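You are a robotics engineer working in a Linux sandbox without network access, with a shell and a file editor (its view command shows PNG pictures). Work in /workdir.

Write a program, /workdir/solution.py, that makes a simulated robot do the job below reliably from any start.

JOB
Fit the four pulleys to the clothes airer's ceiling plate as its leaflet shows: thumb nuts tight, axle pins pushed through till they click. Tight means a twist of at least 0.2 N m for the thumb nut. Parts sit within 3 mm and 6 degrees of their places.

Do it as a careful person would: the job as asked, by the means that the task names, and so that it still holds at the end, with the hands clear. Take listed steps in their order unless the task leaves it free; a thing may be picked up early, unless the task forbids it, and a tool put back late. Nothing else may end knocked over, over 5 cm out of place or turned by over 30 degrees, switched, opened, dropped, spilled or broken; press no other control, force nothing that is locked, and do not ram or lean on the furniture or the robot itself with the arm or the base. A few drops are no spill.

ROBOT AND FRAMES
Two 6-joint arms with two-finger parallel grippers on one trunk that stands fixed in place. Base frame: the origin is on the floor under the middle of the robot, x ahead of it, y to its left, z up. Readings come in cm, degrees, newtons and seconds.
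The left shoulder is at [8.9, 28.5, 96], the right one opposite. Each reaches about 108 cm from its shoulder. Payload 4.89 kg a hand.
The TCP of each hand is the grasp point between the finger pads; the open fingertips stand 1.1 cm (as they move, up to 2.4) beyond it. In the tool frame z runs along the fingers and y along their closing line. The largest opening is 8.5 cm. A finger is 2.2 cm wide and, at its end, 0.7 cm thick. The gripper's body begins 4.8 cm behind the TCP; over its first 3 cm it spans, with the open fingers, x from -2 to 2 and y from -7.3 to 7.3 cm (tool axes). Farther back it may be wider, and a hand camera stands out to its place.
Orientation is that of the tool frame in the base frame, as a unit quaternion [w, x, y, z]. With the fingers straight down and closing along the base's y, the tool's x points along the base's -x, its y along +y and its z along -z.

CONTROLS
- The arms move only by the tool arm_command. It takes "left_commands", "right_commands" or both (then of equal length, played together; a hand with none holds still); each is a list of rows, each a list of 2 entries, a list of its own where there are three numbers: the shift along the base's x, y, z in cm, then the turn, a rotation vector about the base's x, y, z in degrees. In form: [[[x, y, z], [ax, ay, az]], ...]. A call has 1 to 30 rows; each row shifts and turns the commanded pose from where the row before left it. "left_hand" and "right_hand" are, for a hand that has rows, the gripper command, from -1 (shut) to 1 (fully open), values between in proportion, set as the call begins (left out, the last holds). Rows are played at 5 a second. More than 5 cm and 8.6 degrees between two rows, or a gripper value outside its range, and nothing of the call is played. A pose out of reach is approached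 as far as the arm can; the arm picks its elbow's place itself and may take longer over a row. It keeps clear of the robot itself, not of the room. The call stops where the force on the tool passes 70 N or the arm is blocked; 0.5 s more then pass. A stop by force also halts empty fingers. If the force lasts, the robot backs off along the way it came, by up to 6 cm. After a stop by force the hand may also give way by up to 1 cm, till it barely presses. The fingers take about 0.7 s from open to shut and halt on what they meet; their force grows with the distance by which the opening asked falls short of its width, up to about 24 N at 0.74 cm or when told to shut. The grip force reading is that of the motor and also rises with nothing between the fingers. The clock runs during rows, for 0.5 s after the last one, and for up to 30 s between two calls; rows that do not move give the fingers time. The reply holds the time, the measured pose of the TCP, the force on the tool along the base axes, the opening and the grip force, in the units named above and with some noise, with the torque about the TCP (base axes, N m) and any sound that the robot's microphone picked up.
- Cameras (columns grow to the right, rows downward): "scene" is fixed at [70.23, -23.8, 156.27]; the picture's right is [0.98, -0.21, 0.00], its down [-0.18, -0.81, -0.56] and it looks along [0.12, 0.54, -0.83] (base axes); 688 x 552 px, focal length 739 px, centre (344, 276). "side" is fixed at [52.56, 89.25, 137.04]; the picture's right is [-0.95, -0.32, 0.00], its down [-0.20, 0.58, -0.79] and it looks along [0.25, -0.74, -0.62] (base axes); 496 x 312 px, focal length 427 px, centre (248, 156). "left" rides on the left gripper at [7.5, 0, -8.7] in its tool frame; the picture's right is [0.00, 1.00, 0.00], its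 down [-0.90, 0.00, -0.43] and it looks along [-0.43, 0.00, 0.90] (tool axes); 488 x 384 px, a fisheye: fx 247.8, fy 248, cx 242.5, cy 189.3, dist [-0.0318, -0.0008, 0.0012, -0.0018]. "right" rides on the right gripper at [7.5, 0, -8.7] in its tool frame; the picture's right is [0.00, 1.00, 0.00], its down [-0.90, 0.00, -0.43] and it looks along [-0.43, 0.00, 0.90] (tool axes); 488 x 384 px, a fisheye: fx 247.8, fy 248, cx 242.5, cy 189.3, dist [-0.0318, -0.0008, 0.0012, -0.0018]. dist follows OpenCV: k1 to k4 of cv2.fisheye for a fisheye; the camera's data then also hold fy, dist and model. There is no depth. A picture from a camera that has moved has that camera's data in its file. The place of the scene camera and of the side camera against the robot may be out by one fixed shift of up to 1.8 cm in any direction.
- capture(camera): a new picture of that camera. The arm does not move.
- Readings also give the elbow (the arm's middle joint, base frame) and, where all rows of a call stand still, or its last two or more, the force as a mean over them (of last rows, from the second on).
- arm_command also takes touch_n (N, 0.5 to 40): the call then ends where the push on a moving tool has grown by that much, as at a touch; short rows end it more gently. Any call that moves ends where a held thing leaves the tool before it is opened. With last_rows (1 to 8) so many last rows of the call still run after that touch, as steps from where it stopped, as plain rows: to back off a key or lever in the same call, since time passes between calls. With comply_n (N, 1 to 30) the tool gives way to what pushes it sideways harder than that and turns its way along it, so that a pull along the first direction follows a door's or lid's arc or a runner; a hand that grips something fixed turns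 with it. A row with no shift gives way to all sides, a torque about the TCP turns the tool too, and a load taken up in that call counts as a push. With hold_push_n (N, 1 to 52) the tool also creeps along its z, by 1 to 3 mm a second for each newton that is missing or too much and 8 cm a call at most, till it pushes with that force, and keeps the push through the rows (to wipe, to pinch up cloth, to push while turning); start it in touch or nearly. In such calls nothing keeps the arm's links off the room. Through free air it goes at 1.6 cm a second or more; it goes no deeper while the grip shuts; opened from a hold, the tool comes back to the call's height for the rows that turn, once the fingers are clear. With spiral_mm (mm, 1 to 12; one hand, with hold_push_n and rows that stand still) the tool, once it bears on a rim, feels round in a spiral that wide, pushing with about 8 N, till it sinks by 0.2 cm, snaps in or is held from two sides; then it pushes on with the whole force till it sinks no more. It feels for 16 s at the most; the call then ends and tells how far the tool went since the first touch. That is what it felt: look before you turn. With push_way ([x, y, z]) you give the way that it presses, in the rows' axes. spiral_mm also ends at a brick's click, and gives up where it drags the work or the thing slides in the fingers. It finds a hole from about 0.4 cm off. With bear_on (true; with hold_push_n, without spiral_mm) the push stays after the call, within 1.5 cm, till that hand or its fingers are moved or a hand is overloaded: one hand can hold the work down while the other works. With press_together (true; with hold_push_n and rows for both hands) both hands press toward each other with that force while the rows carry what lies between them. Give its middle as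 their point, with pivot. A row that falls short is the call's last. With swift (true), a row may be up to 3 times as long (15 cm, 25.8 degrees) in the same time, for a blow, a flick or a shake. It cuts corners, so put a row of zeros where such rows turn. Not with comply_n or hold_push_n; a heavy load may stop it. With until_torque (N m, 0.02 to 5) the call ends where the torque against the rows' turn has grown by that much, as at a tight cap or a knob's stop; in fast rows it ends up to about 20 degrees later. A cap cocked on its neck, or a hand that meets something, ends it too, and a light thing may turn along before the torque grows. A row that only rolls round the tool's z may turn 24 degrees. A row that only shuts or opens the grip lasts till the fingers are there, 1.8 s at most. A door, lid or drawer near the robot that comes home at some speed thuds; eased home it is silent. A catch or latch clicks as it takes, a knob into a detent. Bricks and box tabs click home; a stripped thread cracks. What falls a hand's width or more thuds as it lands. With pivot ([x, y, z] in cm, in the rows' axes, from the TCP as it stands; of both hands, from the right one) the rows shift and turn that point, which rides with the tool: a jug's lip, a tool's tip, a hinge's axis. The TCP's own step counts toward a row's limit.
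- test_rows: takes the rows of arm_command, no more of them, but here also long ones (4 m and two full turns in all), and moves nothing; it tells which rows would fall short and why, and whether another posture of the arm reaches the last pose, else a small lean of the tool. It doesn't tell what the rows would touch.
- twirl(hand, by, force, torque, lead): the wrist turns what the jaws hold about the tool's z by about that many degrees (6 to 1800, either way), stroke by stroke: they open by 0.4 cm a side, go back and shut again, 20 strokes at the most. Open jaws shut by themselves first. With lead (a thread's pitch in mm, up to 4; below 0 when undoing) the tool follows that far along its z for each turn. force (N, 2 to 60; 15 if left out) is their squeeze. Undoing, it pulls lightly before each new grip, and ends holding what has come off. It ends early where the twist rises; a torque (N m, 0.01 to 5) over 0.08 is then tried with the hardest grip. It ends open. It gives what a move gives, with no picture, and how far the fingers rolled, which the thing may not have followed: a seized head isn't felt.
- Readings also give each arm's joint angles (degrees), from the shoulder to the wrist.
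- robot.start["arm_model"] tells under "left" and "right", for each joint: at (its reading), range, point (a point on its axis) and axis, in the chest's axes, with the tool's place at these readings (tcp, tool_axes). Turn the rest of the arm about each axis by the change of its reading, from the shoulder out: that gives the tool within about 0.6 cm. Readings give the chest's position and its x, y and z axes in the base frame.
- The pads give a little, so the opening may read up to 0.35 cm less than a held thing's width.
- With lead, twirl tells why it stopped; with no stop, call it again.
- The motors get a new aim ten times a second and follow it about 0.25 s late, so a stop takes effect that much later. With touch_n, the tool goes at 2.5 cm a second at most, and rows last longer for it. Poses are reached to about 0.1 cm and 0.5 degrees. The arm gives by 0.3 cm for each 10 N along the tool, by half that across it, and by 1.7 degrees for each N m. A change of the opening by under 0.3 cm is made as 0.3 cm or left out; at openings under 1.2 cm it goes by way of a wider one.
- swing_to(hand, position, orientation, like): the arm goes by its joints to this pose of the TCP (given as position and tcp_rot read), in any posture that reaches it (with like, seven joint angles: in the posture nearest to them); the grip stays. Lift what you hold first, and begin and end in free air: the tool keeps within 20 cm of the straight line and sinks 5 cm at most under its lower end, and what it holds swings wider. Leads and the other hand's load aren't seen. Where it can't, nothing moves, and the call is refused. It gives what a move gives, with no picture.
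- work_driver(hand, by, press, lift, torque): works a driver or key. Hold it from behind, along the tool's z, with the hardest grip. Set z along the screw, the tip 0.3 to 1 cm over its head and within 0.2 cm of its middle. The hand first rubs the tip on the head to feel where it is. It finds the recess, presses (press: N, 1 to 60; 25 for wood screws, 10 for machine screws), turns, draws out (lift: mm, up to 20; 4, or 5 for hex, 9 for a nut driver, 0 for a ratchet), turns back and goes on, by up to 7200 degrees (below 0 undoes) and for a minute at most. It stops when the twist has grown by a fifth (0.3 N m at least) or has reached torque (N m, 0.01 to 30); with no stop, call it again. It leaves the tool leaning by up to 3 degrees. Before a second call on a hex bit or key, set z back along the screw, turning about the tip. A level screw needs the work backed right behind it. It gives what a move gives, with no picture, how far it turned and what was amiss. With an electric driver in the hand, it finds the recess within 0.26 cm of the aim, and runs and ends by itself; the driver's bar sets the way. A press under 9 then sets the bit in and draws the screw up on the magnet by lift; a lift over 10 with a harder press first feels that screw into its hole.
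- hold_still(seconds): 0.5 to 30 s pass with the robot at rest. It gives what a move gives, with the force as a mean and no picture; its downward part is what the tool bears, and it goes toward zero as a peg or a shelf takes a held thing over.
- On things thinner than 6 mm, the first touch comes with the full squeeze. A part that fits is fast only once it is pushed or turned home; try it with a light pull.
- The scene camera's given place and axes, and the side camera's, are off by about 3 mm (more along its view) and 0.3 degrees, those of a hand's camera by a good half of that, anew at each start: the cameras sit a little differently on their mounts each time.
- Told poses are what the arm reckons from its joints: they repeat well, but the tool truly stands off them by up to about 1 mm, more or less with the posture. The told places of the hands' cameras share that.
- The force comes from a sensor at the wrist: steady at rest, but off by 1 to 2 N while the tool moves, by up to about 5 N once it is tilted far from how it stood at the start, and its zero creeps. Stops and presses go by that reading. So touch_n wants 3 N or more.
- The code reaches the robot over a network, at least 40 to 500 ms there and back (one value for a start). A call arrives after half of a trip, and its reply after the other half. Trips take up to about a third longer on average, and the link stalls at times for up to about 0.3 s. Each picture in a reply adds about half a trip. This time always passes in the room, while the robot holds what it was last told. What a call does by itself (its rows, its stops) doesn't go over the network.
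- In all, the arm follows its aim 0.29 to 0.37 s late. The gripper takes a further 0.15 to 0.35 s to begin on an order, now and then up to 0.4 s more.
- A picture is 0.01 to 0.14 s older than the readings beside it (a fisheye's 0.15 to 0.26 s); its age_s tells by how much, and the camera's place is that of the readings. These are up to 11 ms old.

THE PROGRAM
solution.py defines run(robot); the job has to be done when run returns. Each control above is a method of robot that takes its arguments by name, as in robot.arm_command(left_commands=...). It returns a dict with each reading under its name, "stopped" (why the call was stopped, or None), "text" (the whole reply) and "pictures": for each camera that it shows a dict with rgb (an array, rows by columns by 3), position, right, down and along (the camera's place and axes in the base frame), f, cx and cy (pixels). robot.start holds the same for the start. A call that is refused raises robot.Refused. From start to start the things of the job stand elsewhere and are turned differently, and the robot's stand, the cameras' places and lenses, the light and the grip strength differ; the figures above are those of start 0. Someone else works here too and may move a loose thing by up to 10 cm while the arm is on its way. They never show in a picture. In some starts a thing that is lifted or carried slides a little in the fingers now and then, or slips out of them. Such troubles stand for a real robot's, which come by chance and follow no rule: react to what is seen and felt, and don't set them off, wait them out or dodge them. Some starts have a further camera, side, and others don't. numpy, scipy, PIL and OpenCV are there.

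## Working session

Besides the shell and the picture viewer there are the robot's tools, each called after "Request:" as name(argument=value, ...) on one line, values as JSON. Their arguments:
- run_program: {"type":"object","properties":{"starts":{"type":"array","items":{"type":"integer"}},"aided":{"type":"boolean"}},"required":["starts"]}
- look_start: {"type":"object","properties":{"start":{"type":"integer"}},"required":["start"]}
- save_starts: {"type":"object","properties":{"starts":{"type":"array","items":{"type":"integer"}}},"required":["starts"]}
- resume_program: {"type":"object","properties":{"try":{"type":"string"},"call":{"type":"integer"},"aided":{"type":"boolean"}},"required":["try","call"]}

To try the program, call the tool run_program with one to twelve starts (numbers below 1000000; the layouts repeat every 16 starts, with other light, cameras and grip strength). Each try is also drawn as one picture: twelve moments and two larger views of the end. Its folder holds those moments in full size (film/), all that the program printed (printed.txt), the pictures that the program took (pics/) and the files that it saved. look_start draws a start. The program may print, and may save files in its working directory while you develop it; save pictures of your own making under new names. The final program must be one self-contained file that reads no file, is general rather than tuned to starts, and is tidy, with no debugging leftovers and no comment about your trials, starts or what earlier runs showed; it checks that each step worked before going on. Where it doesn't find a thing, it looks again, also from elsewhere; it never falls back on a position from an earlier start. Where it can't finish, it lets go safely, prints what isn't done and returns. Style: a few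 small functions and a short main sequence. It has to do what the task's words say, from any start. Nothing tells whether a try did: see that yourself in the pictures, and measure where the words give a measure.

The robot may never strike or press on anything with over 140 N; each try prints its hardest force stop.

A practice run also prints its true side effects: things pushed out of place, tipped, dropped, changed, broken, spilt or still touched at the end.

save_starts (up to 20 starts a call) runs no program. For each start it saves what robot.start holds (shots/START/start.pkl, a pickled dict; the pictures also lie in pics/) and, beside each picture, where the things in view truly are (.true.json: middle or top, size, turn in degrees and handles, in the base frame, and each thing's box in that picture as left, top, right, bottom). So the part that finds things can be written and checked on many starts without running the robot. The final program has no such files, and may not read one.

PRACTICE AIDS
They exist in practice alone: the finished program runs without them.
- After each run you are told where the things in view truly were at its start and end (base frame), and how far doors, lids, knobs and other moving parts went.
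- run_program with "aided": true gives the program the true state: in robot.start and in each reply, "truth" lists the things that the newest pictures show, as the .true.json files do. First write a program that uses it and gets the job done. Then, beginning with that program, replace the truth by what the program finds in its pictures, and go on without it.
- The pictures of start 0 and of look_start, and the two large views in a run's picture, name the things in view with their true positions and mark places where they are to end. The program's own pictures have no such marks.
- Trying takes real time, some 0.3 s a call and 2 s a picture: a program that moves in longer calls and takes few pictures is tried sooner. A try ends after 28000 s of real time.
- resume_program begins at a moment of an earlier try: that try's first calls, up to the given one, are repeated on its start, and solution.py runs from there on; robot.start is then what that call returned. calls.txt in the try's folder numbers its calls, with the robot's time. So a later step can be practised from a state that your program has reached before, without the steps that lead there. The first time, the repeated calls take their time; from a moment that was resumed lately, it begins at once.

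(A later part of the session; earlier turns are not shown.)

```bash
cd /workdir; ls; ls dev runs; cat dev/base.py; cat dev/arm0.py; cat dev/e5.py
```

```text
dev
pics
runs
shots
solution.py
start0
v
dev:
arm0.py
base.py
cal1.npy
cal1.py
cal2.py
cal3.py
cal4.py
cam.py
crop.py
e1.py
e2.py
e3.py
e4.py
e5.py
mc.py
mont.py
reach.py

runs:
002_start0
003_start0
004_start0
005_start0
006_start0
007_start0
008_start0
009_start0
import numpy as np, cv2
from scipy.spatial.transform import Rotation as Rot
DOWN = np.diag([-1.0, 1.0, -1.0])
def rv(v): return Rot.from_rotvec(np.radians(np.asarray(v,float))).as_matrix()
def rz(a): return rv([0,0,a])
def ry(a): return rv([0,a,0])
def rx(a): return rv([a,0,0])
def logr(R): return np.degrees(Rot.from_matrix(R).as_rotvec())
def quat(q): return Rot.from_quat([q[1],q[2],q[3],q[0]]).as_matrix()
class Kin:
    def __init__(s,start,hand):
        m=start['arm_model'][hand]; k=[0,1,3,4,5,6]
        s.k=k
        s.at=np.array(m['at'])[k]; s.rng=np.array(m['range'])[k]
        C=np.array(start['chest axes']).T; c=np.array(start['chest position'])
        s.pt=np.array(m['point'])[k]@C.T+c; s.ax=np.array(m['axis'])[k]@C.T; s.ax/=np.linalg.norm(s.ax,axis=1)[:,None]
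        s.p0=C@m['tcp']+c; s.R0=C@np.array(m['tool_axes']).T
    def fk(s,q):
        R=np.eye(3);t=np.zeros(3);P=[];A=[]
        for i in range(6):
            p=R@s.pt[i]+t;a=R@s.ax[i];P.append(p);A.append(a)
            Q=cv2.Rodrigues(a*np.radians(q[i]-s.at[i]))[0]
            R=Q@R;t=Q@(t-p)+p
        return R@s.p0+t,R@s.R0,np.array(P),np.array(A)
    def ik(s,p,R,q=None):
        q=np.array(s.at if q is None else q,float)
        for it in range(60):
            pp,RR,P,A=s.fk(q)
            e=np.r_[p-pp,20*cv2.Rodrigues(R@RR.T)[0].ravel()]
            if np.linalg.norm(e)<0.01: return q
            J=np.vstack([np.cross(A,pp-P).T,20*A.T])
            d=np.degrees(np.linalg.solve(J.T@J+0.3*np.eye(6),J.T@e))
            q+=d*min(1,20/np.abs(d).max()); q[2]=max(q[2],2)
        return None
np.set_printoptions(suppress=True,linewidth=200)
class Arm:
    def __init__(s,robot,hand):
        s.r=robot;s.h=hand;s.last=robot.start;s.k=Kin(robot.start,hand);s.p,s.R=s.pose()
    def pose(s): return np.array(s.last[s.h+'_position']),quat(s.last[s.h+'_tcp_rot'])
    def rep(s,tag):
        p1,R1=s.pose();l=s.last;h=s.h
        print(tag,l['time'],h[0],p1,'err',(p1-s.p).round(2),logr(R1@s.R.T).round(2),'F',l[h+'_ft_force'],l[h+'_ft_torque'],'w',l[h+'_width'],l[h+'_grasp_force'],l['stopped'] or '')
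        for t in l['text'].split('\n'):
            if not t.startswith(('left','right','time','chest')): print('    >>',t)
    def go(s,p,R=None,grip=None,step=3.5,still=0,**kw):
        R=s.R if R is None else R
        d=np.array(p,float)-s.p; w=logr(R@s.R.T)
        n=int(max(1,np.ceil(np.linalg.norm(d)/step),np.ceil(np.linalg.norm(w)/8)))
        a={s.h+'_commands':[[list(d/n),list(w/n)]]*n+[[[0,0,0],[0,0,0]]]*still}
        if grip is not None:a[s.h+'_hand']=grip/4.25-1
        s.last=s.r.arm_command(**a,**kw); s.p=np.array(p,float); s.R=R
        s.rep('go')
        if s.last['stopped'] or 'hold_push_n' in kw: s.p,s.R=s.pose()
        return s.last
    def by(s,d,**kw): return s.go(s.p+d,**kw)
    def hold(s,t=.5): s.last=s.r.hold_still(seconds=t); s.rep('hold')
    def shot(s,c=None): print('shot');return s.r.capture(camera=c or s.h)['pictures'][c or s.h]
    def rows(s,rows,grip=None,**kw):
        a={s.h+'_commands':rows}
        if grip is not None:a[s.h+'_hand']=grip/4.25-1
        s.last=s.r.arm_command(**a,**kw)
        for d,w in rows: s.p=s.p+d; s.R=rv(w)@s.R
        s.rep('rows')
        if s.last['stopped'] or 'hold_push_n' in kw: s.p,s.R=s.pose()
    def truth(s,*names):
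        r=s.r.capture(camera=s.h); T=r['truth']
        if isinstance(T,dict): T=T['things']
        for t in T:
            if any(n in t['name'] for n in names) and np.linalg.norm(np.array(t['centre'])-s.p)<(9 if 'plate' not in t['name'] else 30): print('    T',t['name'],t['centre'],t['yaw'],t['tilt'],t['foot_top_z'])
Z=[[0,0,0],[0,0,0]]
def run(robot):
    L=Arm(robot,'left');Rt=Arm(robot,'right')
    YR=rz(3);C=np.array([75.1,36.95,74.9]);a=YR[:,0]
    H=np.array([78.3,26.3,72.4])+rz(5)@[-1,-7.2,0]; HR=rz(40)@ry(-20)@DOWN; H=H-2.4*HR[:,2]
    Rt.go(H+[0,0,8],HR,grip=0);Rt.go(H+[0,0,.7]);Rt.by([0,0,-1.5],step=.2,touch_n=4)
    Rt.rows([Z]*8,hold_push_n=30,push_way=[0,0,-1],bear_on=True);Rt.shot('scene')
    T=C-5.5*a+[0,0,1.92]
    L.go(T+[0,0,3],YR@DOWN);L.go(T,still=2)
    L.by(1.6*a,step=.1,still=2)
    L.truth('pin','plate','wheel')
    for k in range(14):
        L.by(.2*a,step=.05,still=2);print(L.last['right_ft_force'])
        if k%2:L.truth('pin','plate','wheel')
    L.rows([Z]*3,grip=2.4);L.p,L.R=L.pose();L.by([0,0,5]);L.truth('pin','plate','wheel','yoke');L.shot('scene')
```

```bash
cd /workdir; cat dev/cam.py; cat dev/cal1.py; cat dev/mont.py dev/mc.py dev/crop.py
```

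```text
import numpy as np, cv2, json, glob, pickle
from scipy.ndimage import map_coordinates
from scipy.optimize import least_squares
from base import *
def loadpic(f):
    d=json.load(open(f[:-4]+'.json')); d['rgb']=cv2.imread(f)[:,:,::-1].copy(); d['name']=f; return d
class Cam:
    def __init__(s,pic,fix=np.zeros(6)):
        s.pic=pic; A=np.array([pic['right'],pic['down'],pic['along']]).T
        u,_,v=np.linalg.svd(A); A=u@v
        s.c=np.array(pic['position'])+A@fix[:3]; s.A=A@rv(fix[3:6])
        s.f=np.array([pic['f'],pic.get('fy',pic['f'])]); s.o=np.array([pic['cx'],pic['cy']],float); s.k=pic.get('dist')
        if len(fix)>6: s.f=s.f*(1+fix[6]); 
        if len(fix)>7: s.o=s.o+fix[7:9]
    def px(s,P):
        q=(np.asarray(P)-s.c)@s.A
        if s.k is None: return q[...,:2]/q[...,2:]*s.f+s.o
        r=np.hypot(q[...,0],q[...,1])+1e-9; t=np.arctan2(r,q[...,2]); k=s.k; t2=t*t
        td=t*(1+t2*(k[0]+t2*(k[1]+t2*(k[2]+t2*k[3]))))
        return q[...,:2]*(td/r)[...,None]*s.f+s.o
    def ray(s,uv):
        m=(np.asarray(uv,float)-s.o)/s.f
        if s.k is None: d=np.concatenate([m,np.ones(m.shape[:-1]+(1,))],-1)
        else:
            td=np.linalg.norm(m,axis=-1)+1e-9; t=td.copy(); k=s.k
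            for _ in range(8): t2=t*t; t=td/(1+t2*(k[0]+t2*(k[1]+t2*(k[2]+t2*k[3]))))
            d=np.concatenate([m*(np.sin(t)/td)[...,None],np.cos(t)[...,None]],-1)
        d=d@s.A.T; return d/np.linalg.norm(d,axis=-1,keepdims=True)
    def on(s,uv,z):
        d=s.ray(uv); return s.c+d*((z-s.c[2])/d[...,2])[...,None]
def seg(a,b,n,inward):
    t=(np.arange(n)+.5)[:,None]/n; a=np.array(a,float);b=np.array(b,float)
    return np.hstack([a+(b-a)*t,np.tile((b-a)/np.linalg.norm(b-a),(n,1)),np.tile(inward,(n,1))])
def rect(x0,x1,y0,y1,z,nx,ny):
    return np.vstack([seg([x0,y0,z],[x1,y0,z],nx,[0,1,0]),seg([x0,y1,z],[x1,y1,z],nx,[0,-1,0]),seg([x0,y0,z],[x0,y1,z],ny,[1,0,0]),seg([x1,y0,z],[x1,y1,z],ny,[-1,0,0])])
def circ(x,y,z,r,n,sg=1):
    a=np.arange(n)*2*np.pi/n; u=np.c_[np.cos(a),np.sin(a),0*a]
    return np.hstack([[x,y,z]+r*u,np.c_[-u[:,1],u[:,0],0*a],sg*u])
def place(E,p,R): return np.hstack([E[:,:3]@R.T+p,E[:,3:6]@R.T,E[:,6:9]@R.T])
def search(cam,g,E,w,thr=4):
    u=cam.px(E[:,:3]); t=cam.px(E[:,:3]+.01*E[:,3:6])-u; i=cam.px(E[:,:3]+.01*E[:,6:9])-u
    n=np.c_[-t[:,1],t[:,0]]; n/=np.linalg.norm(n,axis=1)[:,None]; n*=np.sign((n*i).sum(1))[:,None]
    s=np.arange(-w-1,w+1.01,.25); Q=u[:,None]+s[None,:,None]*n[:,None]
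    v=map_coordinates(g,[Q[...,1],Q[...,0]],order=3,prefilter=True,mode='nearest'); d=v[:,4:]-v[:,:-4]; s=s[2:-2]
    k=d[:,1:-1].argmax(1)+1; r=np.arange(len(u)); a,b,c=d[r,k-1],d[r,k],d[r,k+1]
    off=s[k]+.25*np.clip(.5*(a-c)/np.minimum(a-2*b+c,-1e-6),-.5,.5)
    ok=(b>thr)&(np.abs(off)<w)&(np.linalg.norm(u-cam.o,axis=1)<235)&(u[:,1]>4)&(u[:,1]<g.shape[0]-4)
    return u+off[:,None]*n,n,ok,b
def gray(pic): return pic['rgb'].astype(float).mean(2)
def show(cam,E,box=None,k=4,gam=.6):
    im=cam.pic['rgb'][:,:,::-1]; u=cam.px(E[:,:3])
    if box is None: c=u.mean(0).astype(int); box=(max(c[0]-65,0),max(c[1]-65,0),max(c[0]-65,0)+130,max(c[1]-65,0)+130)
    o=np.zeros((box[3]-box[1],box[2]-box[0],3),np.uint8); cr=im[box[1]:box[3],box[0]:box[2]]; o[:cr.shape[0],:cr.shape[1]]=(255*(cr/255.)**gam)
    o=cv2.resize(o,None,fx=k,fy=k,interpolation=cv2.INTER_CUBIC)
    for p in (u-box[:2]+.5)*k-.5: cv2.circle(o,(int(p[0]*16),int(p[1]*16)),14,(0,0,255),-1,cv2.LINE_AA,4)
    return o
def grid(ims,c):
    ims=list(ims)
    while len(ims)%c: ims.append(0*ims[0])
    return np.vstack([np.hstack(ims[i:i+c]) for i in range(0,len(ims),c)])
from cam import *
P='../runs/002_start0/pics/'
pics=[loadpic(P+f'{i:03d}_left.png') for i in (2,10,27,29,32,35,37,40,42,45,47,52,60,65,70)]
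G=[gray(p) for p in pics]
def model(x):
    W,L,hy,hr,hx=x[10:15]
    E=np.vstack([rect(-W/2,W/2,-L/2,L/2,0,18,50),circ(hx,hy,0,hr,12),circ(hx,-hy,0,hr,12)])
    return place(E,x[6:9],rz(x[9]))
x=np.r_[np.zeros(6),78.5,26.3,72.3,4,9,31,13.8,.4,0]
for w in (7,4,2,1.5,1.5):
    obs=[]
    for p,g in zip(pics,G):
        c=Cam(p,x[:6]); E=model(x); u,n,ok,b=search(c,g,E,w,15); ok&=(u[:,1]<218)|(np.abs(u[:,0]-242)<70)&(u[:,1]<320); obs.append((u,n,ok))
    def res(x):
        E=model(x); return [((Cam(p,x[:6]).px(E[:,:3])-u)*n).sum(1)[ok] for p,(u,n,ok) in zip(pics,obs)]
    r=least_squares(lambda x:np.concatenate(res(x)),x,loss='soft_l1',f_scale=.3); x=r.x
    print(x.round(3),np.median(np.abs(r.fun)))
for p,r in zip(pics,res(x)): print(p['name'][-12:],len(r),r.mean().round(2),r.std().round(2))
np.save('cal1.npy',x)
# per-view plate pose
for p,g in zip(pics,G):
    c=Cam(p,x[:6]); y=x.copy()
    u,n,ok,b=search(c,g,model(x),2,15); ok&=(u[:,1]<218)|(np.abs(u[:,0]-242)<70)&(u[:,1]<320)
    def f(d):
        y[6:10]=x[6:10]+d; return ((c.px(model(y)[:,:3])-u)*n).sum(1)[ok]
    r=least_squares(f,np.zeros(4),loss='soft_l1',f_scale=.3); print(p['name'][-12:],r.x.round(3),r.fun.std().round(2))
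import sys,cv2,numpy as np
# mont.py out cols scale files...
o,c,k=sys.argv[1],int(sys.argv[2]),float(sys.argv[3]); ims=[]
for f in sys.argv[4:]:
    im=cv2.imread(f); im=cv2.resize(im,(int(488*k),int(384*k)),interpolation=cv2.INTER_CUBIC if k>1 else cv2.INTER_AREA)
    cv2.putText(im,f.split('/')[-1][:-4],(5,18),0,0.55,(0,255,255),1); ims.append(im)
while len(ims)%c: ims.append(0*ims[0])
cv2.imwrite(o,np.vstack([np.hstack(ims[i:i+c]) for i in range(0,len(ims),c)]))
import sys,cv2,numpy as np
# mc.py out cols scale x0 y0 x1 y1 gamma files...
o,c,k=sys.argv[1],int(sys.argv[2]),float(sys.argv[3]); x0,y0,x1,y1=map(int,sys.argv[4:8]); g=float(sys.argv[8]); ims=[]
for f in sys.argv[9:]:
    im=cv2.imread(f)[y0:y1,x0:x1]; im=(255*(im/255.)**g).astype(np.uint8); im=cv2.resize(im,None,fx=k,fy=k,interpolation=cv2.INTER_CUBIC)
    cv2.putText(im,f.split('/')[-1][:-4],(5,18),0,0.55,(0,255,255),1); ims.append(im)
while len(ims)%c: ims.append(0*ims[0])
cv2.imwrite(o,np.vstack([np.hstack(ims[i:i+c]) for i in range(0,len(ims),c)]))
import sys,cv2
f,x0,y0,x1,y1,k,o=sys.argv[1:8]
im=cv2.imread(f)[int(y0):int(y1),int(x0):int(x1)]
cv2.imwrite(o,cv2.resize(im,None,fx=float(k),fy=float(k),interpolation=cv2.INTER_CUBIC))
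```

View /workdir/start0/pics/000_scene.png

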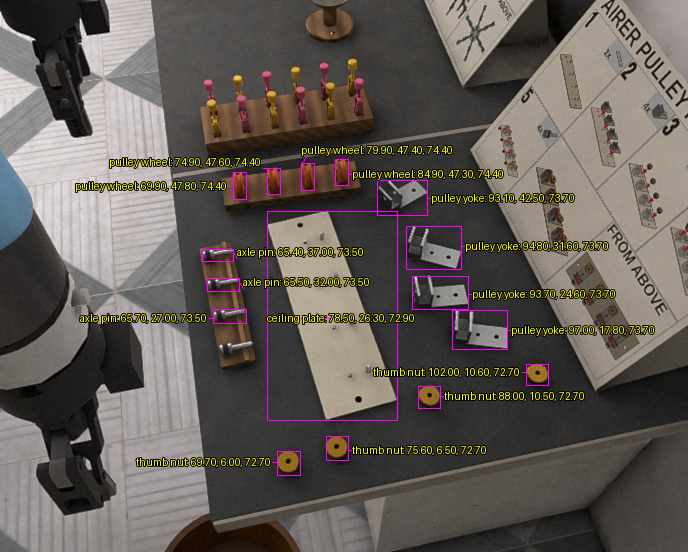

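```bash
cd /workdir; ls runs/009_start0 runs/009_start0/pics; cat runs/009_start0/printed.txt | tail -80; cat runs/009_start0/calls.txt | tail -50
```

```text
runs/009_start0:
calls.txt
film
film.png
pics
printed.txt
solution.py

runs/009_start0/pics:
192_scene.json
192_scene.png
196_left.json
196_left.png
199_left.json
199_left.png
203_left.json
203_left.png
206_left.json
206_left.png
209_left.json
209_left.png
213_left.json
213_left.png
216_left.json
216_left.png
219_left.json
219_left.png
223_left.json
223_left.png
224_scene.json
224_scene.png
go 296.9 r [77.19 18.49 82.64] err [-0.11 -0.02 -0.02] [-0.31  0.04 -0.04] F [-0.9, 0.4, 1.6] [-0.09, -0.06, -0.03] w 0.0 19.4 
go 298.6 r [77.25 18.49 75.4 ] err [-0.05 -0.02  0.04] [ 0.11 -0.05 -0.1 ] F [-0.4, 0.5, 1.0] [-0.1, -0.02, -0.03] w 0.0 19.9 
go 300.6 r [77.25 18.49 75.02] err [-0.05 -0.02  1.16] [ 0.11 -0.05 -0.1 ] F [-0.7, 0.9, 1.2] [-0.15, -0.07, -0.04] w 0.0 14.0 stopped in row 5 (right hand): the force on the tool changed by as much as was asked; the commanded pose now lies on the row's line, as far along as the tool got
    >> stopped in row 5 (right hand): the force on the tool changed by as much as was asked; the commanded pose now lies on the row's line, as far along as the tool got
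rows 303.3 r [77.23 18.48 75.01] err [-0.02 -0.01 -0.01] [ 0.05 -0.48 -0.01] F [-7.9, -4.6, 31.3] [-0.31, 0.18, -0.05] w 0.0 14.1 
shot
go 305.4 l [69.53 36.58 79.89] err [-0.08 -0.08  0.07] [-0.34 -0.24 -0.25] F [-0.9, -0.1, -0.1] [0.01, -0.13, 0.01] w 1.36 23.6 
go 308.1 l [69.61 36.68 76.84] err [0.   0.02 0.02] [-0.33 -0.35 -0.25] F [0.1, 0.1, -0.3] [-0.03, -0.01, 0.01] w 1.36 24.1 
go 313.0 l [70.9  36.72 76.84] err [-0.31 -0.03  0.02] [-0.12  0.23 -0.02] F [-8.8, 2.4, 1.4] [0.06, 0.0, 0.1] w 1.36 23.5 
    T ceiling plate [78.6, 26.3, 72.9] -86.0 0 [72.0, 73.9]
    T pulley wheel [75.5, 37.0, 74.9] -88.0 90 [73.0, 76.8]
    T axle pin [72.6, 36.8, 74.9] -87.0 90 [74.2, 75.6]
    T axle pin [65.6, 32.0, 73.5] -88.0 90 [72.8, 74.2]
go 316.2 l [71.05 36.74 76.84] err [-0.36 -0.02  0.02] [-0.01  0.34  0.09] F [-9.0, 3.4, 2.0] [0.09, 0.07, 0.14] w 1.36 24.0 
[-0.7, -1.3, 28.2]
go 318.7 l [71.22 36.75 76.83] err [-0.38 -0.02  0.01] [-0.01  0.34  0.09] F [-9.3, 3.5, 1.8] [0.09, 0.05, 0.14] w 1.36 23.9 
[-0.8, -1.3, 29.9]
    T ceiling plate [78.8, 26.3, 72.9] -87.0 0 [72.0, 73.9]
    T pulley wheel [75.9, 37.1, 74.9] -88.0 90 [73.0, 76.8]
    T axle pin [73.0, 36.9, 74.9] -86.0 90 [74.2, 75.6]
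    T axle pin [65.6, 32.0, 73.5] -88.0 90 [72.8, 74.2]
go 321.9 l [71.46 36.8  76.82] err [-0.34  0.02 -0.  ] [-0.01  0.34  0.09] F [-9.9, 3.1, 2.2] [0.12, 0.06, 0.14] w 1.36 23.2 
[0.8, -0.5, 29.0]
go 324.4 l [71.65 36.8  76.81] err [-0.35  0.01 -0.01] [-0.01  0.46  0.09] F [-9.4, 3.4, 0.3] [0.08, 0.12, 0.13] w 1.4 23.5 
[2.0, -0.4, 29.2]
    T ceiling plate [79.1, 26.3, 72.9] -88.0 0 [72.0, 73.9]
    T pulley wheel [76.2, 37.1, 74.9] -89.0 90 [73.0, 76.8]
    T axle pin [73.4, 36.9, 74.9] -86.0 91 [74.2, 75.6]
    T axle pin [65.6, 32.0, 73.5] -88.0 90 [72.8, 74.2]
go 327.6 l [72.06 36.81 76.82] err [-0.14  0.01 -0.  ] [ 0.12 -0.11  0.21] F [-2.3, 5.6, 0.9] [0.14, -0.05, 0.19] w 1.36 24.1 
[2.4, -0.6, 29.2]
go 330.1 l [72.25 36.83 76.77] err [-0.15  0.02 -0.05] [0.   0.   0.09] F [-2.5, 4.4, -0.8] [0.1, -0.03, 0.15] w 1.36 23.2 
[2.3, -0.7, 29.2]
    T ceiling plate [79.1, 26.3, 72.9] -88.0 0 [72.0, 73.9]
    T pulley wheel [76.3, 37.1, 74.9] -89.0 90 [73.0, 76.8]
    T axle pin [74.0, 36.9, 74.9] -86.0 91 [74.2, 75.6]
    T axle pin [65.6, 32.0, 73.5] -88.0 90 [72.8, 74.2]
go 333.4 l [72.44 36.87 76.78] err [-0.16  0.05 -0.04] [0.11 0.12 0.21] F [-4.7, 5.2, -0.4] [0.08, 0.04, 0.17] w 1.36 23.3 
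[2.3, -0.6, 29.1]
go 335.9 l [72.59 36.86 76.81] err [-0.21  0.03 -0.01] [0.11 0.12 0.09] F [-8.0, 5.2, 1.3] [0.1, 0.01, 0.16] w 1.36 23.9 
[2.5, -0.4, 28.9]
    T ceiling plate [79.1, 26.3, 72.9] -88.0 0 [72.0, 73.9]
    T pulley wheel [76.4, 37.1, 74.9] -88.0 89 [73.0, 76.8]
    T axle pin [74.3, 37.0, 74.9] -86.0 92 [74.2, 75.7]
go 339.2 l [72.81 36.87 76.8 ] err [-0.19  0.03 -0.02] [0.11 0.   0.09] F [-5.5, 5.8, 1.0] [0.14, 0.0, 0.16] w 1.36 23.8 
[2.4, -0.6, 29.3]
go 341.8 l [73.01 36.89 76.81] err [-0.19  0.04 -0.01] [0.23 0.01 0.21] F [-5.1, 6.6, 1.0] [0.16, -0.03, 0.16] w 1.36 23.7 
[2.7, -0.6, 29.0]
    T ceiling plate [79.1, 26.3, 72.9] -88.0 0 [72.0, 73.9]
    T pulley wheel [76.5, 37.1, 74.9] -89.0 90 [73.0, 76.8]
    T axle pin [74.7, 37.0, 74.9] -86.0 92 [74.2, 75.7]
go 344.9 l [73.12 36.88 76.8 ] err [-0.28  0.02 -0.02] [0.23 0.12 0.09] F [-7.1, 7.8, 1.6] [0.15, 0.03, 0.12] w 1.36 23.8 
[2.7, -0.4, 29.0]
go 347.4 l [73.26 36.9  76.81] err [-0.34  0.03 -0.01] [ 0.22  0.35 -0.02] F [-11.0, 6.7, 2.4] [0.15, 0.05, 0.08] w 1.36 23.8 
[4.0, -0.7, 28.4]
    T ceiling plate [79.2, 26.3, 72.9] -88.0 0 [72.0, 73.9]
    T pulley wheel [76.6, 37.1, 74.9] -90.0 90 [73.0, 76.9]
    T axle pin [75.0, 37.0, 74.9] -87.0 92 [74.2, 75.7]
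go 350.6 l [73.38 36.9  76.79] err [-0.42  0.02 -0.03] [0.33 0.35 0.09] F [-11.1, 8.7, 2.5] [0.2, 0.09, 0.1] w 1.36 23.9 
[4.7, -0.9, 28.5]
go 353.1 l [73.64 36.92 76.79] err [-0.36  0.03 -0.03] [ 0.22  0.35 -0.02] F [-11.1, 9.1, 1.1] [0.18, 0.11, 0.03] w 1.36 23.4 
[6.1, -1.0, 28.3]
    T ceiling plate [79.4, 26.2, 72.9] -89.0 0 [72.0, 73.9]
    T pulley wheel [77.0, 37.1, 74.9] -90.0 90 [73.0, 76.9]
    T axle pin [75.4, 37.0, 74.9] -87.0 92 [74.2, 75.7]
rows 357.2 l [73.61 36.92 76.84] err [-0.39  0.03  0.02] [ 0.33  0.47 -0.36] F [-0.1, -0.1, -0.1] [0.0, -0.04, 0.0] w 2.37 0.1 
go 358.7 l [73.97 36.63 81.78] err [ 0.36 -0.29 -0.06] [-0.56 -0.59  0.46] F [0.1, 0.3, -0.1] [-0.04, 0.0, 0.0] w 2.37 0.0 
    T ceiling plate [79.4, 26.2, 72.9] -89.0 0 [72.0, 73.9]
    T pulley wheel [77.0, 37.1, 74.9] -90.0 91 [73.0, 76.9]
    T axle pin [75.3, 37.0, 74.9] -87.0 93 [74.1, 75.7]
shot
134 268.5 s arm_command
135 270.5 s arm_command
136 271.0 s capture
137 273.3 s arm_command
138 274.8 s arm_command
139 276.5 s arm_command
140 276.9 s capture
141 279.2 s arm_command
142 281.3 s arm_command
143 281.8 s capture
144 286.9 s arm_command
145 287.4 s capture
146 289.0 s arm_command
147 291.4 s arm_command
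148 291.9 s capture
149 293.6 s arm_command
150 296.9 s arm_command
151 298.6 s arm_command
152 300.6 s arm_command
153 303.3 s arm_command
154 303.8 s capture
155 305.4 s arm_command
156 308.1 s arm_command
157 313.0 s arm_command
158 313.5 s capture
159 316.2 s arm_command
160 318.7 s arm_command
161 319.2 s capture
162 321.9 s arm_command
163 324.4 s arm_command
164 324.9 s capture
165 327.6 s arm_command
166 330.1 s arm_command
167 330.7 s capture
168 333.4 s arm_command
169 335.9 s arm_command
170 336.4 s capture
171 339.2 s arm_command
172 341.8 s arm_command
173 342.2 s capture
174 344.9 s arm_command
175 347.4 s arm_command
176 347.9 s capture
177 350.6 s arm_command
178 353.1 s arm_command
179 353.6 s capture
180 357.2 s arm_command
181 358.7 s arm_command
182 359.1 s capture
183 359.8 s capture
```

```bash
cd /workdir; for r in 004 005; do echo == $r; sed -n '/^def run/,$p' runs/${r}_start0/solution.py; cut -c1-260 runs/${r}_start0/printed.txt | tail -45; done
```

```text
== 004
def run(robot):
    L=Arm(robot,'left')
    PR=rz(4.41);PP=np.array([78.552,26.33,72.4])
    L.by([-.09,-.11,0],still=2);L.shot()
    L.by([0,0,-1.2],step=.1,touch_n=4);L.hold();L.shot()
    L.by([0,0,0],still=5,hold_push_n=6);L.shot()
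    for k in range(3):
        L.last=robot.twirl(hand='left',by=1440,force=15,torque=.3,lead=1.0);L.p,L.R=L.pose();L.rep('twirl');print(L.last['text']);print(L.last.keys());L.shot()
        if L.last['stopped']:break
    L.shot('scene')
    L.by([0,0,5]);L.go(L.p,PR@DOWN);L.shot()
right_ft_force: [-1.0, -0.2, 0.4]
right_mean force: [-0.83, -0.34, 0.28]
right_ft_torque: [0.04, -0.13, 0.0]
right_width: 8.53
right_grasp_force: 0.1
right_joint angles: [28.4, 21.6, 0.0, 79.4, 101.0, 90.0, 28.5]
right_elbow: [19.39, -33.91, 135.5]
chest position: [0.01, 0.0, 95.99]
chest axes: [[1.0, 0.0, 0.0], [0.0, 1.0, 0.0], [0.0, 0.0, 1.0]]
fingers rolled: 900.0
strokes: 6
dict_keys(['stopped', 'text', 'time', 'left_position', 'left_tcp_rot', 'left_ft_force', 'left_mean force', 'left_ft_torque', 'left_width', 'left_grasp_force', 'left_joint angles', 'left_elbow', 'right_position', 'right_tcp_rot', 'right_ft_force', 'right_mean f
shot
twirl 314.2 l [79.93 37.15 75.3 ] err [0. 0. 0.] [0. 0. 0.] F [-0.2, -0.2, -0.1] [0.01, -0.03, -0.01] w 3.84 0.1 
    >> fingers rolled: 459.0
    >> strokes: 8
time: 314.2
left_position: [79.93, 37.15, 75.3]
left_tcp_rot: [-0.003, 0.872, 0.489, -0.001]
left_ft_force: [-0.2, -0.2, -0.1]
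left_mean force: [-0.27, -0.25, -0.81]
left_ft_torque: [0.01, -0.03, -0.01]
left_width: 3.84
left_grasp_force: 0.1
left_joint angles: [-6.6, 49.2, 0.0, 78.9, 127.9, 90.4, -128.0]
left_elbow: [38.09, 45.01, 123.8]
right_position: [56.04, 0.34, 103.81]
right_tcp_rot: [0.0, 0.0, 1.0, 0.0]
right_ft_force: [-0.6, 0.2, 0.8]
right_mean force: [-0.7, -0.01, 0.81]
right_ft_torque: [-0.02, -0.07, 0.01]
right_width: 8.53
right_grasp_force: 0.2
right_joint angles: [28.4, 21.6, 0.0, 79.4, 101.0, 90.0, 28.5]
right_elbow: [19.39, -33.91, 135.5]
chest position: [0.01, 0.0, 95.99]
chest axes: [[1.0, 0.0, 0.0], [0.0, 1.0, 0.0], [0.0, 0.0, 1.0]]
fingers rolled: 459.0
strokes: 8
dict_keys(['stopped', 'text', 'time', 'left_position', 'left_tcp_rot', 'left_ft_force', 'left_mean force', 'left_ft_torque', 'left_width', 'left_grasp_force', 'left_joint angles', 'left_elbow', 'right_position', 'right_tcp_rot', 'right_ft_force', 'right_mean f
shot
shot
go 317.1 l [79.94 37.15 80.25] err [ 0.01  0.   -0.05] [0. 0. 0.] F [-0.1, 0.0, -0.1] [0.0, -0.03, 0.0] w 3.84 0.2 
go 321.4 l [79.95 37.14 80.28] err [ 0.02 -0.01 -0.02] [-0.01  0.23  0.06] F [0.0, 0.5, 0.0] [-0.09, -0.02, 0.0] w 3.84 0.1 
shot
== 005
def run(robot):
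    L=Arm(robot,'left')
    L.by([-.09,-.11,0],still=2)
    L.by([0,0,-1.2],step=.1,touch_n=4)
    L.by([0,0,0],still=5,hold_push_n=5);L.truth('nut','plate')
    L.rows([[[0,0,0],[0,0,-23]]]*7,hold_push_n=4);L.truth('nut','plate')
    for k in range(9):
        j=L.last['left_joint angles'][-1]
        L.rows([Z]*3+[[[0,0,0],[0,0,(160-j)/14]]]*14,grip=3.6)
        if k<4: L.rows([Z]*3+[[[0,0,-.1*23/360],[0,0,-23]]]*14,grip=0,until_torque=.12)
        else: L.rows([Z]*3+[[[0,0,0],[0,0,-12]]]*27,grip=0,until_torque=.12,hold_push_n=10)
        st=L.last['stopped'];L.truth('nut','plate')
        if st:break
    L.rows([Z]*3,hold_push_n=15)
    for k in range(6):
        L.rows([[[0,0,0],[0,0,-1.5]]]*2+[Z]*3,hold_push_n=15)
        if abs(L.last['left_ft_torque'][2])>.3:break
    L.truth('nut','plate')
    L.rows([Z]*3,grip=3.8)
    L.by([0,0,6]);L.go(L.p,DOWN);L.truth('nut','plate','yoke')
    W=np.array([84.95,47.3,74.4]);WR=rz(-2)@DOWN
    L.go(W+[0,0,7],WR,grip=4.8);L.shot();L.go(W+[0,0,1.7],step=1.5,still=2);L.shot();L.rows([Z]*4,grip=0);L.shot();L.by([0,0,5]);L.truth('wheel')
    T ceiling plate [78.5, 26.3, 72.9] -86.0 0 [72.0, 73.9]
    T thumb nut [80.0, 37.2, 74.0] -22.0 0 [73.2, 74.7]
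rows 115.6 l [79.94 37.2  75.78] err [-0.08 -0.08 -0.14] [-0.31  0.22 -0.21] F [-0.1, 0.0, 0.0] [0.0, -0.02, 0.0] w 3.64 0.1 
rows 120.7 l [79.96 37.23 75.68] err [-0.06 -0.05 -0.15] [-0.27  0.17 -0.3 ] F [0.2, -0.1, 0.4] [0.03, -0.02, 0.03] w 2.56 23.6 
    T ceiling plate [78.5, 26.3, 72.9] -86.0 0 [72.0, 73.9]
    T thumb nut [80.0, 37.2, 73.9] 16.0 0 [73.2, 74.6]
rows 126.4 l [79.95 37.22 75.64] err [-0.07 -0.06 -0.19] [-0.08  0.2  -0.02] F [-0.3, 0.3, -0.5] [-0.03, -0.06, 0.0] w 3.64 0.1 
rows 131.5 l [79.95 37.24 75.57] err [-0.07 -0.04 -0.17] [-0.02  0.11 -0.34] F [0.5, 0.2, 0.0] [-0.01, 0.0, 0.03] w 2.6 23.9 
    T ceiling plate [78.5, 26.3, 72.9] -86.0 0 [72.0, 73.9]
    T thumb nut [80.0, 37.2, 73.8] 54.0 0 [73.1, 74.5]
rows 137.1 l [79.94 37.22 75.55] err [-0.08 -0.06 -0.19] [-0.21  0.1  -0.15] F [-0.2, 0.0, 0.2] [0.0, -0.05, 0.01] w 3.56 0.0 
rows 142.1 l [79.95 37.22 75.45] err [-0.07 -0.06 -0.2 ] [-0.11 -0.03 -0.23] F [-0.5, 0.3, 2.8] [-0.02, -0.07, 0.03] w 2.56 23.7 
    T ceiling plate [78.5, 26.3, 72.9] -86.0 0 [72.0, 73.9]
    T thumb nut [80.0, 37.2, 73.7] 92.0 0 [73.0, 74.4]
rows 147.6 l [79.91 37.2  75.35] err [-0.11 -0.08 -0.3 ] [-0.19  0.21 -0.05] F [0.0, -0.2, -0.3] [0.02, -0.01, 0.0] w 3.64 0.1 
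rows 152.7 l [79.93 37.16 75.3 ] err [-0.09 -0.12 -0.26] [-0.14  0.09 -0.36] F [-0.1, 0.0, 2.8] [0.02, 0.0, 0.03] w 2.48 23.8 
    T ceiling plate [78.5, 26.2, 72.9] -86.0 0 [72.0, 73.9]
    T thumb nut [80.0, 37.2, 73.6] 129.0 0 [72.9, 74.3]
rows 158.5 l [79.91 37.16 75.26] err [-0.11 -0.12 -0.3 ] [-0.42  0.24 -0.15] F [-0.2, 0.2, 0.1] [-0.03, -0.05, -0.01] w 3.6 0.0 
rows 163.3 l [79.93 37.13 75.07] err [-0.09 -0.15 -0.49] [  -0.15    0.08 -125.55] F [-0.9, -0.4, 1.0] [0.02, -0.02, -0.03] w 2.52 23.6 stopped in row 12 (left hand): the torque grew by the amount asked; the commanded pose is now the measured one
    >> stopped in row 12 (left hand): the torque grew by the amount asked; the commanded pose is now the measured one
    T ceiling plate [78.5, 26.2, 72.9] -86.0 0 [72.0, 73.9]
    T thumb nut [79.9, 37.1, 73.6] 35.0 0 [72.9, 74.3]
rows 165.8 l [79.93 37.13 75.06] err [ 0.    0.   -0.01] [-0.    0.    0.16] F [-5.6, 0.2, 16.6] [-0.02, 0.1, 0.03] w 2.52 23.7 
rows 168.0 l [79.93 37.13 75.06] err [0. 0. 0.] [0.09 0.07 0.07] F [-4.5, 0.2, 14.3] [-0.05, 0.1, 0.07] w 2.52 23.8 
rows 170.1 l [79.93 37.13 75.06] err [0. 0. 0.] [-0.16  0.03 -0.12] F [-4.1, 0.2, 14.7] [-0.02, 0.15, 0.09] w 2.52 24.3 
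rows 172.2 l [79.93 37.13 75.06] err [0. 0. 0.] [ 0.16 -0.03  0.3 ] F [-4.6, 0.1, 14.9] [-0.03, 0.07, 0.08] w 2.52 23.8 
rows 174.4 l [79.94 37.13 75.05] err [ 0.01  0.   -0.01] [-0.12  0.19  0.52] F [-3.4, -0.3, 14.5] [-0.04, 0.16, 0.49] w 2.52 23.6 
    T ceiling plate [78.5, 26.2, 72.9] -86.0 0 [72.0, 73.9]
    T thumb nut [79.9, 37.1, 73.6] 24.0 0 [72.9, 74.3]
rows 177.6 l [79.97 37.11 75.08] err [ 0.03 -0.02  0.03] [0. 0. 0.] F [0.9, -1.0, 2.5] [-0.01, 0.02, 0.02] w 3.84 0.1 
go 179.2 l [79.95 37.11 80.31] err [ 0.01 -0.02 -0.74] [-0.07 -0.32 -0.83] F [0.0, 0.2, -0.4] [-0.03, -0.01, 0.0] w 3.79 0.1 
go 182.1 l [79.94 37.11 80.33] err [ 0.   -0.02 -0.72] [-0.46 -0.34 -0.8 ] F [0.1, -0.2, -0.3] [0.03, 0.0, 0.01] w 3.79 0.1 
    T ceiling plate [78.3, 26.3, 72.9] -85.0 0 [72.0, 73.9]
    T pulley yoke [77.5, 37.1, 74.1] -87.0 90 [72.4, 75.8]
    T thumb nut [79.6, 37.2, 73.6] 24.0 0 [72.9, 74.3]
go 184.6 l [84.93 47.27 80.73] err [-0.02 -0.03 -0.67] [-0.46 -0.11 -0.98] F [0.0, -0.1, 0.1] [0.02, -0.01, 0.0] w 4.8 0.0 
shot
go 187.7 l [85.   47.3  75.59] err [ 0.05  0.   -0.51] [-0.35 -0.11 -0.98] F [0.4, 0.2, 2.7] [0.04, -0.04, -0.01] w 4.84 0.4 
shot
rows 191.1 l [84.97 47.28 75.78] err [ 0.02 -0.02 -0.32] [-0.01 -0.34 -0.98] F [1.2, 0.3, 6.4] [0.02, 0.01, -0.02] w 3.72 24.0 
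shot
go 193.4 l [84.97 47.29 80.34] err [ 0.02 -0.01 -0.76] [-0.12 -0.23 -0.98] F [0.1, 0.1, -0.2] [-0.01, -0.01, -0.01] w 3.72 24.0 
    T pulley wheel [79.9, 47.4, 74.4] -92.0 90 [72.5, 76.3]
    T pulley wheel [84.9, 47.3, 78.9] -93.0 90 [77.1, 80.8]
```

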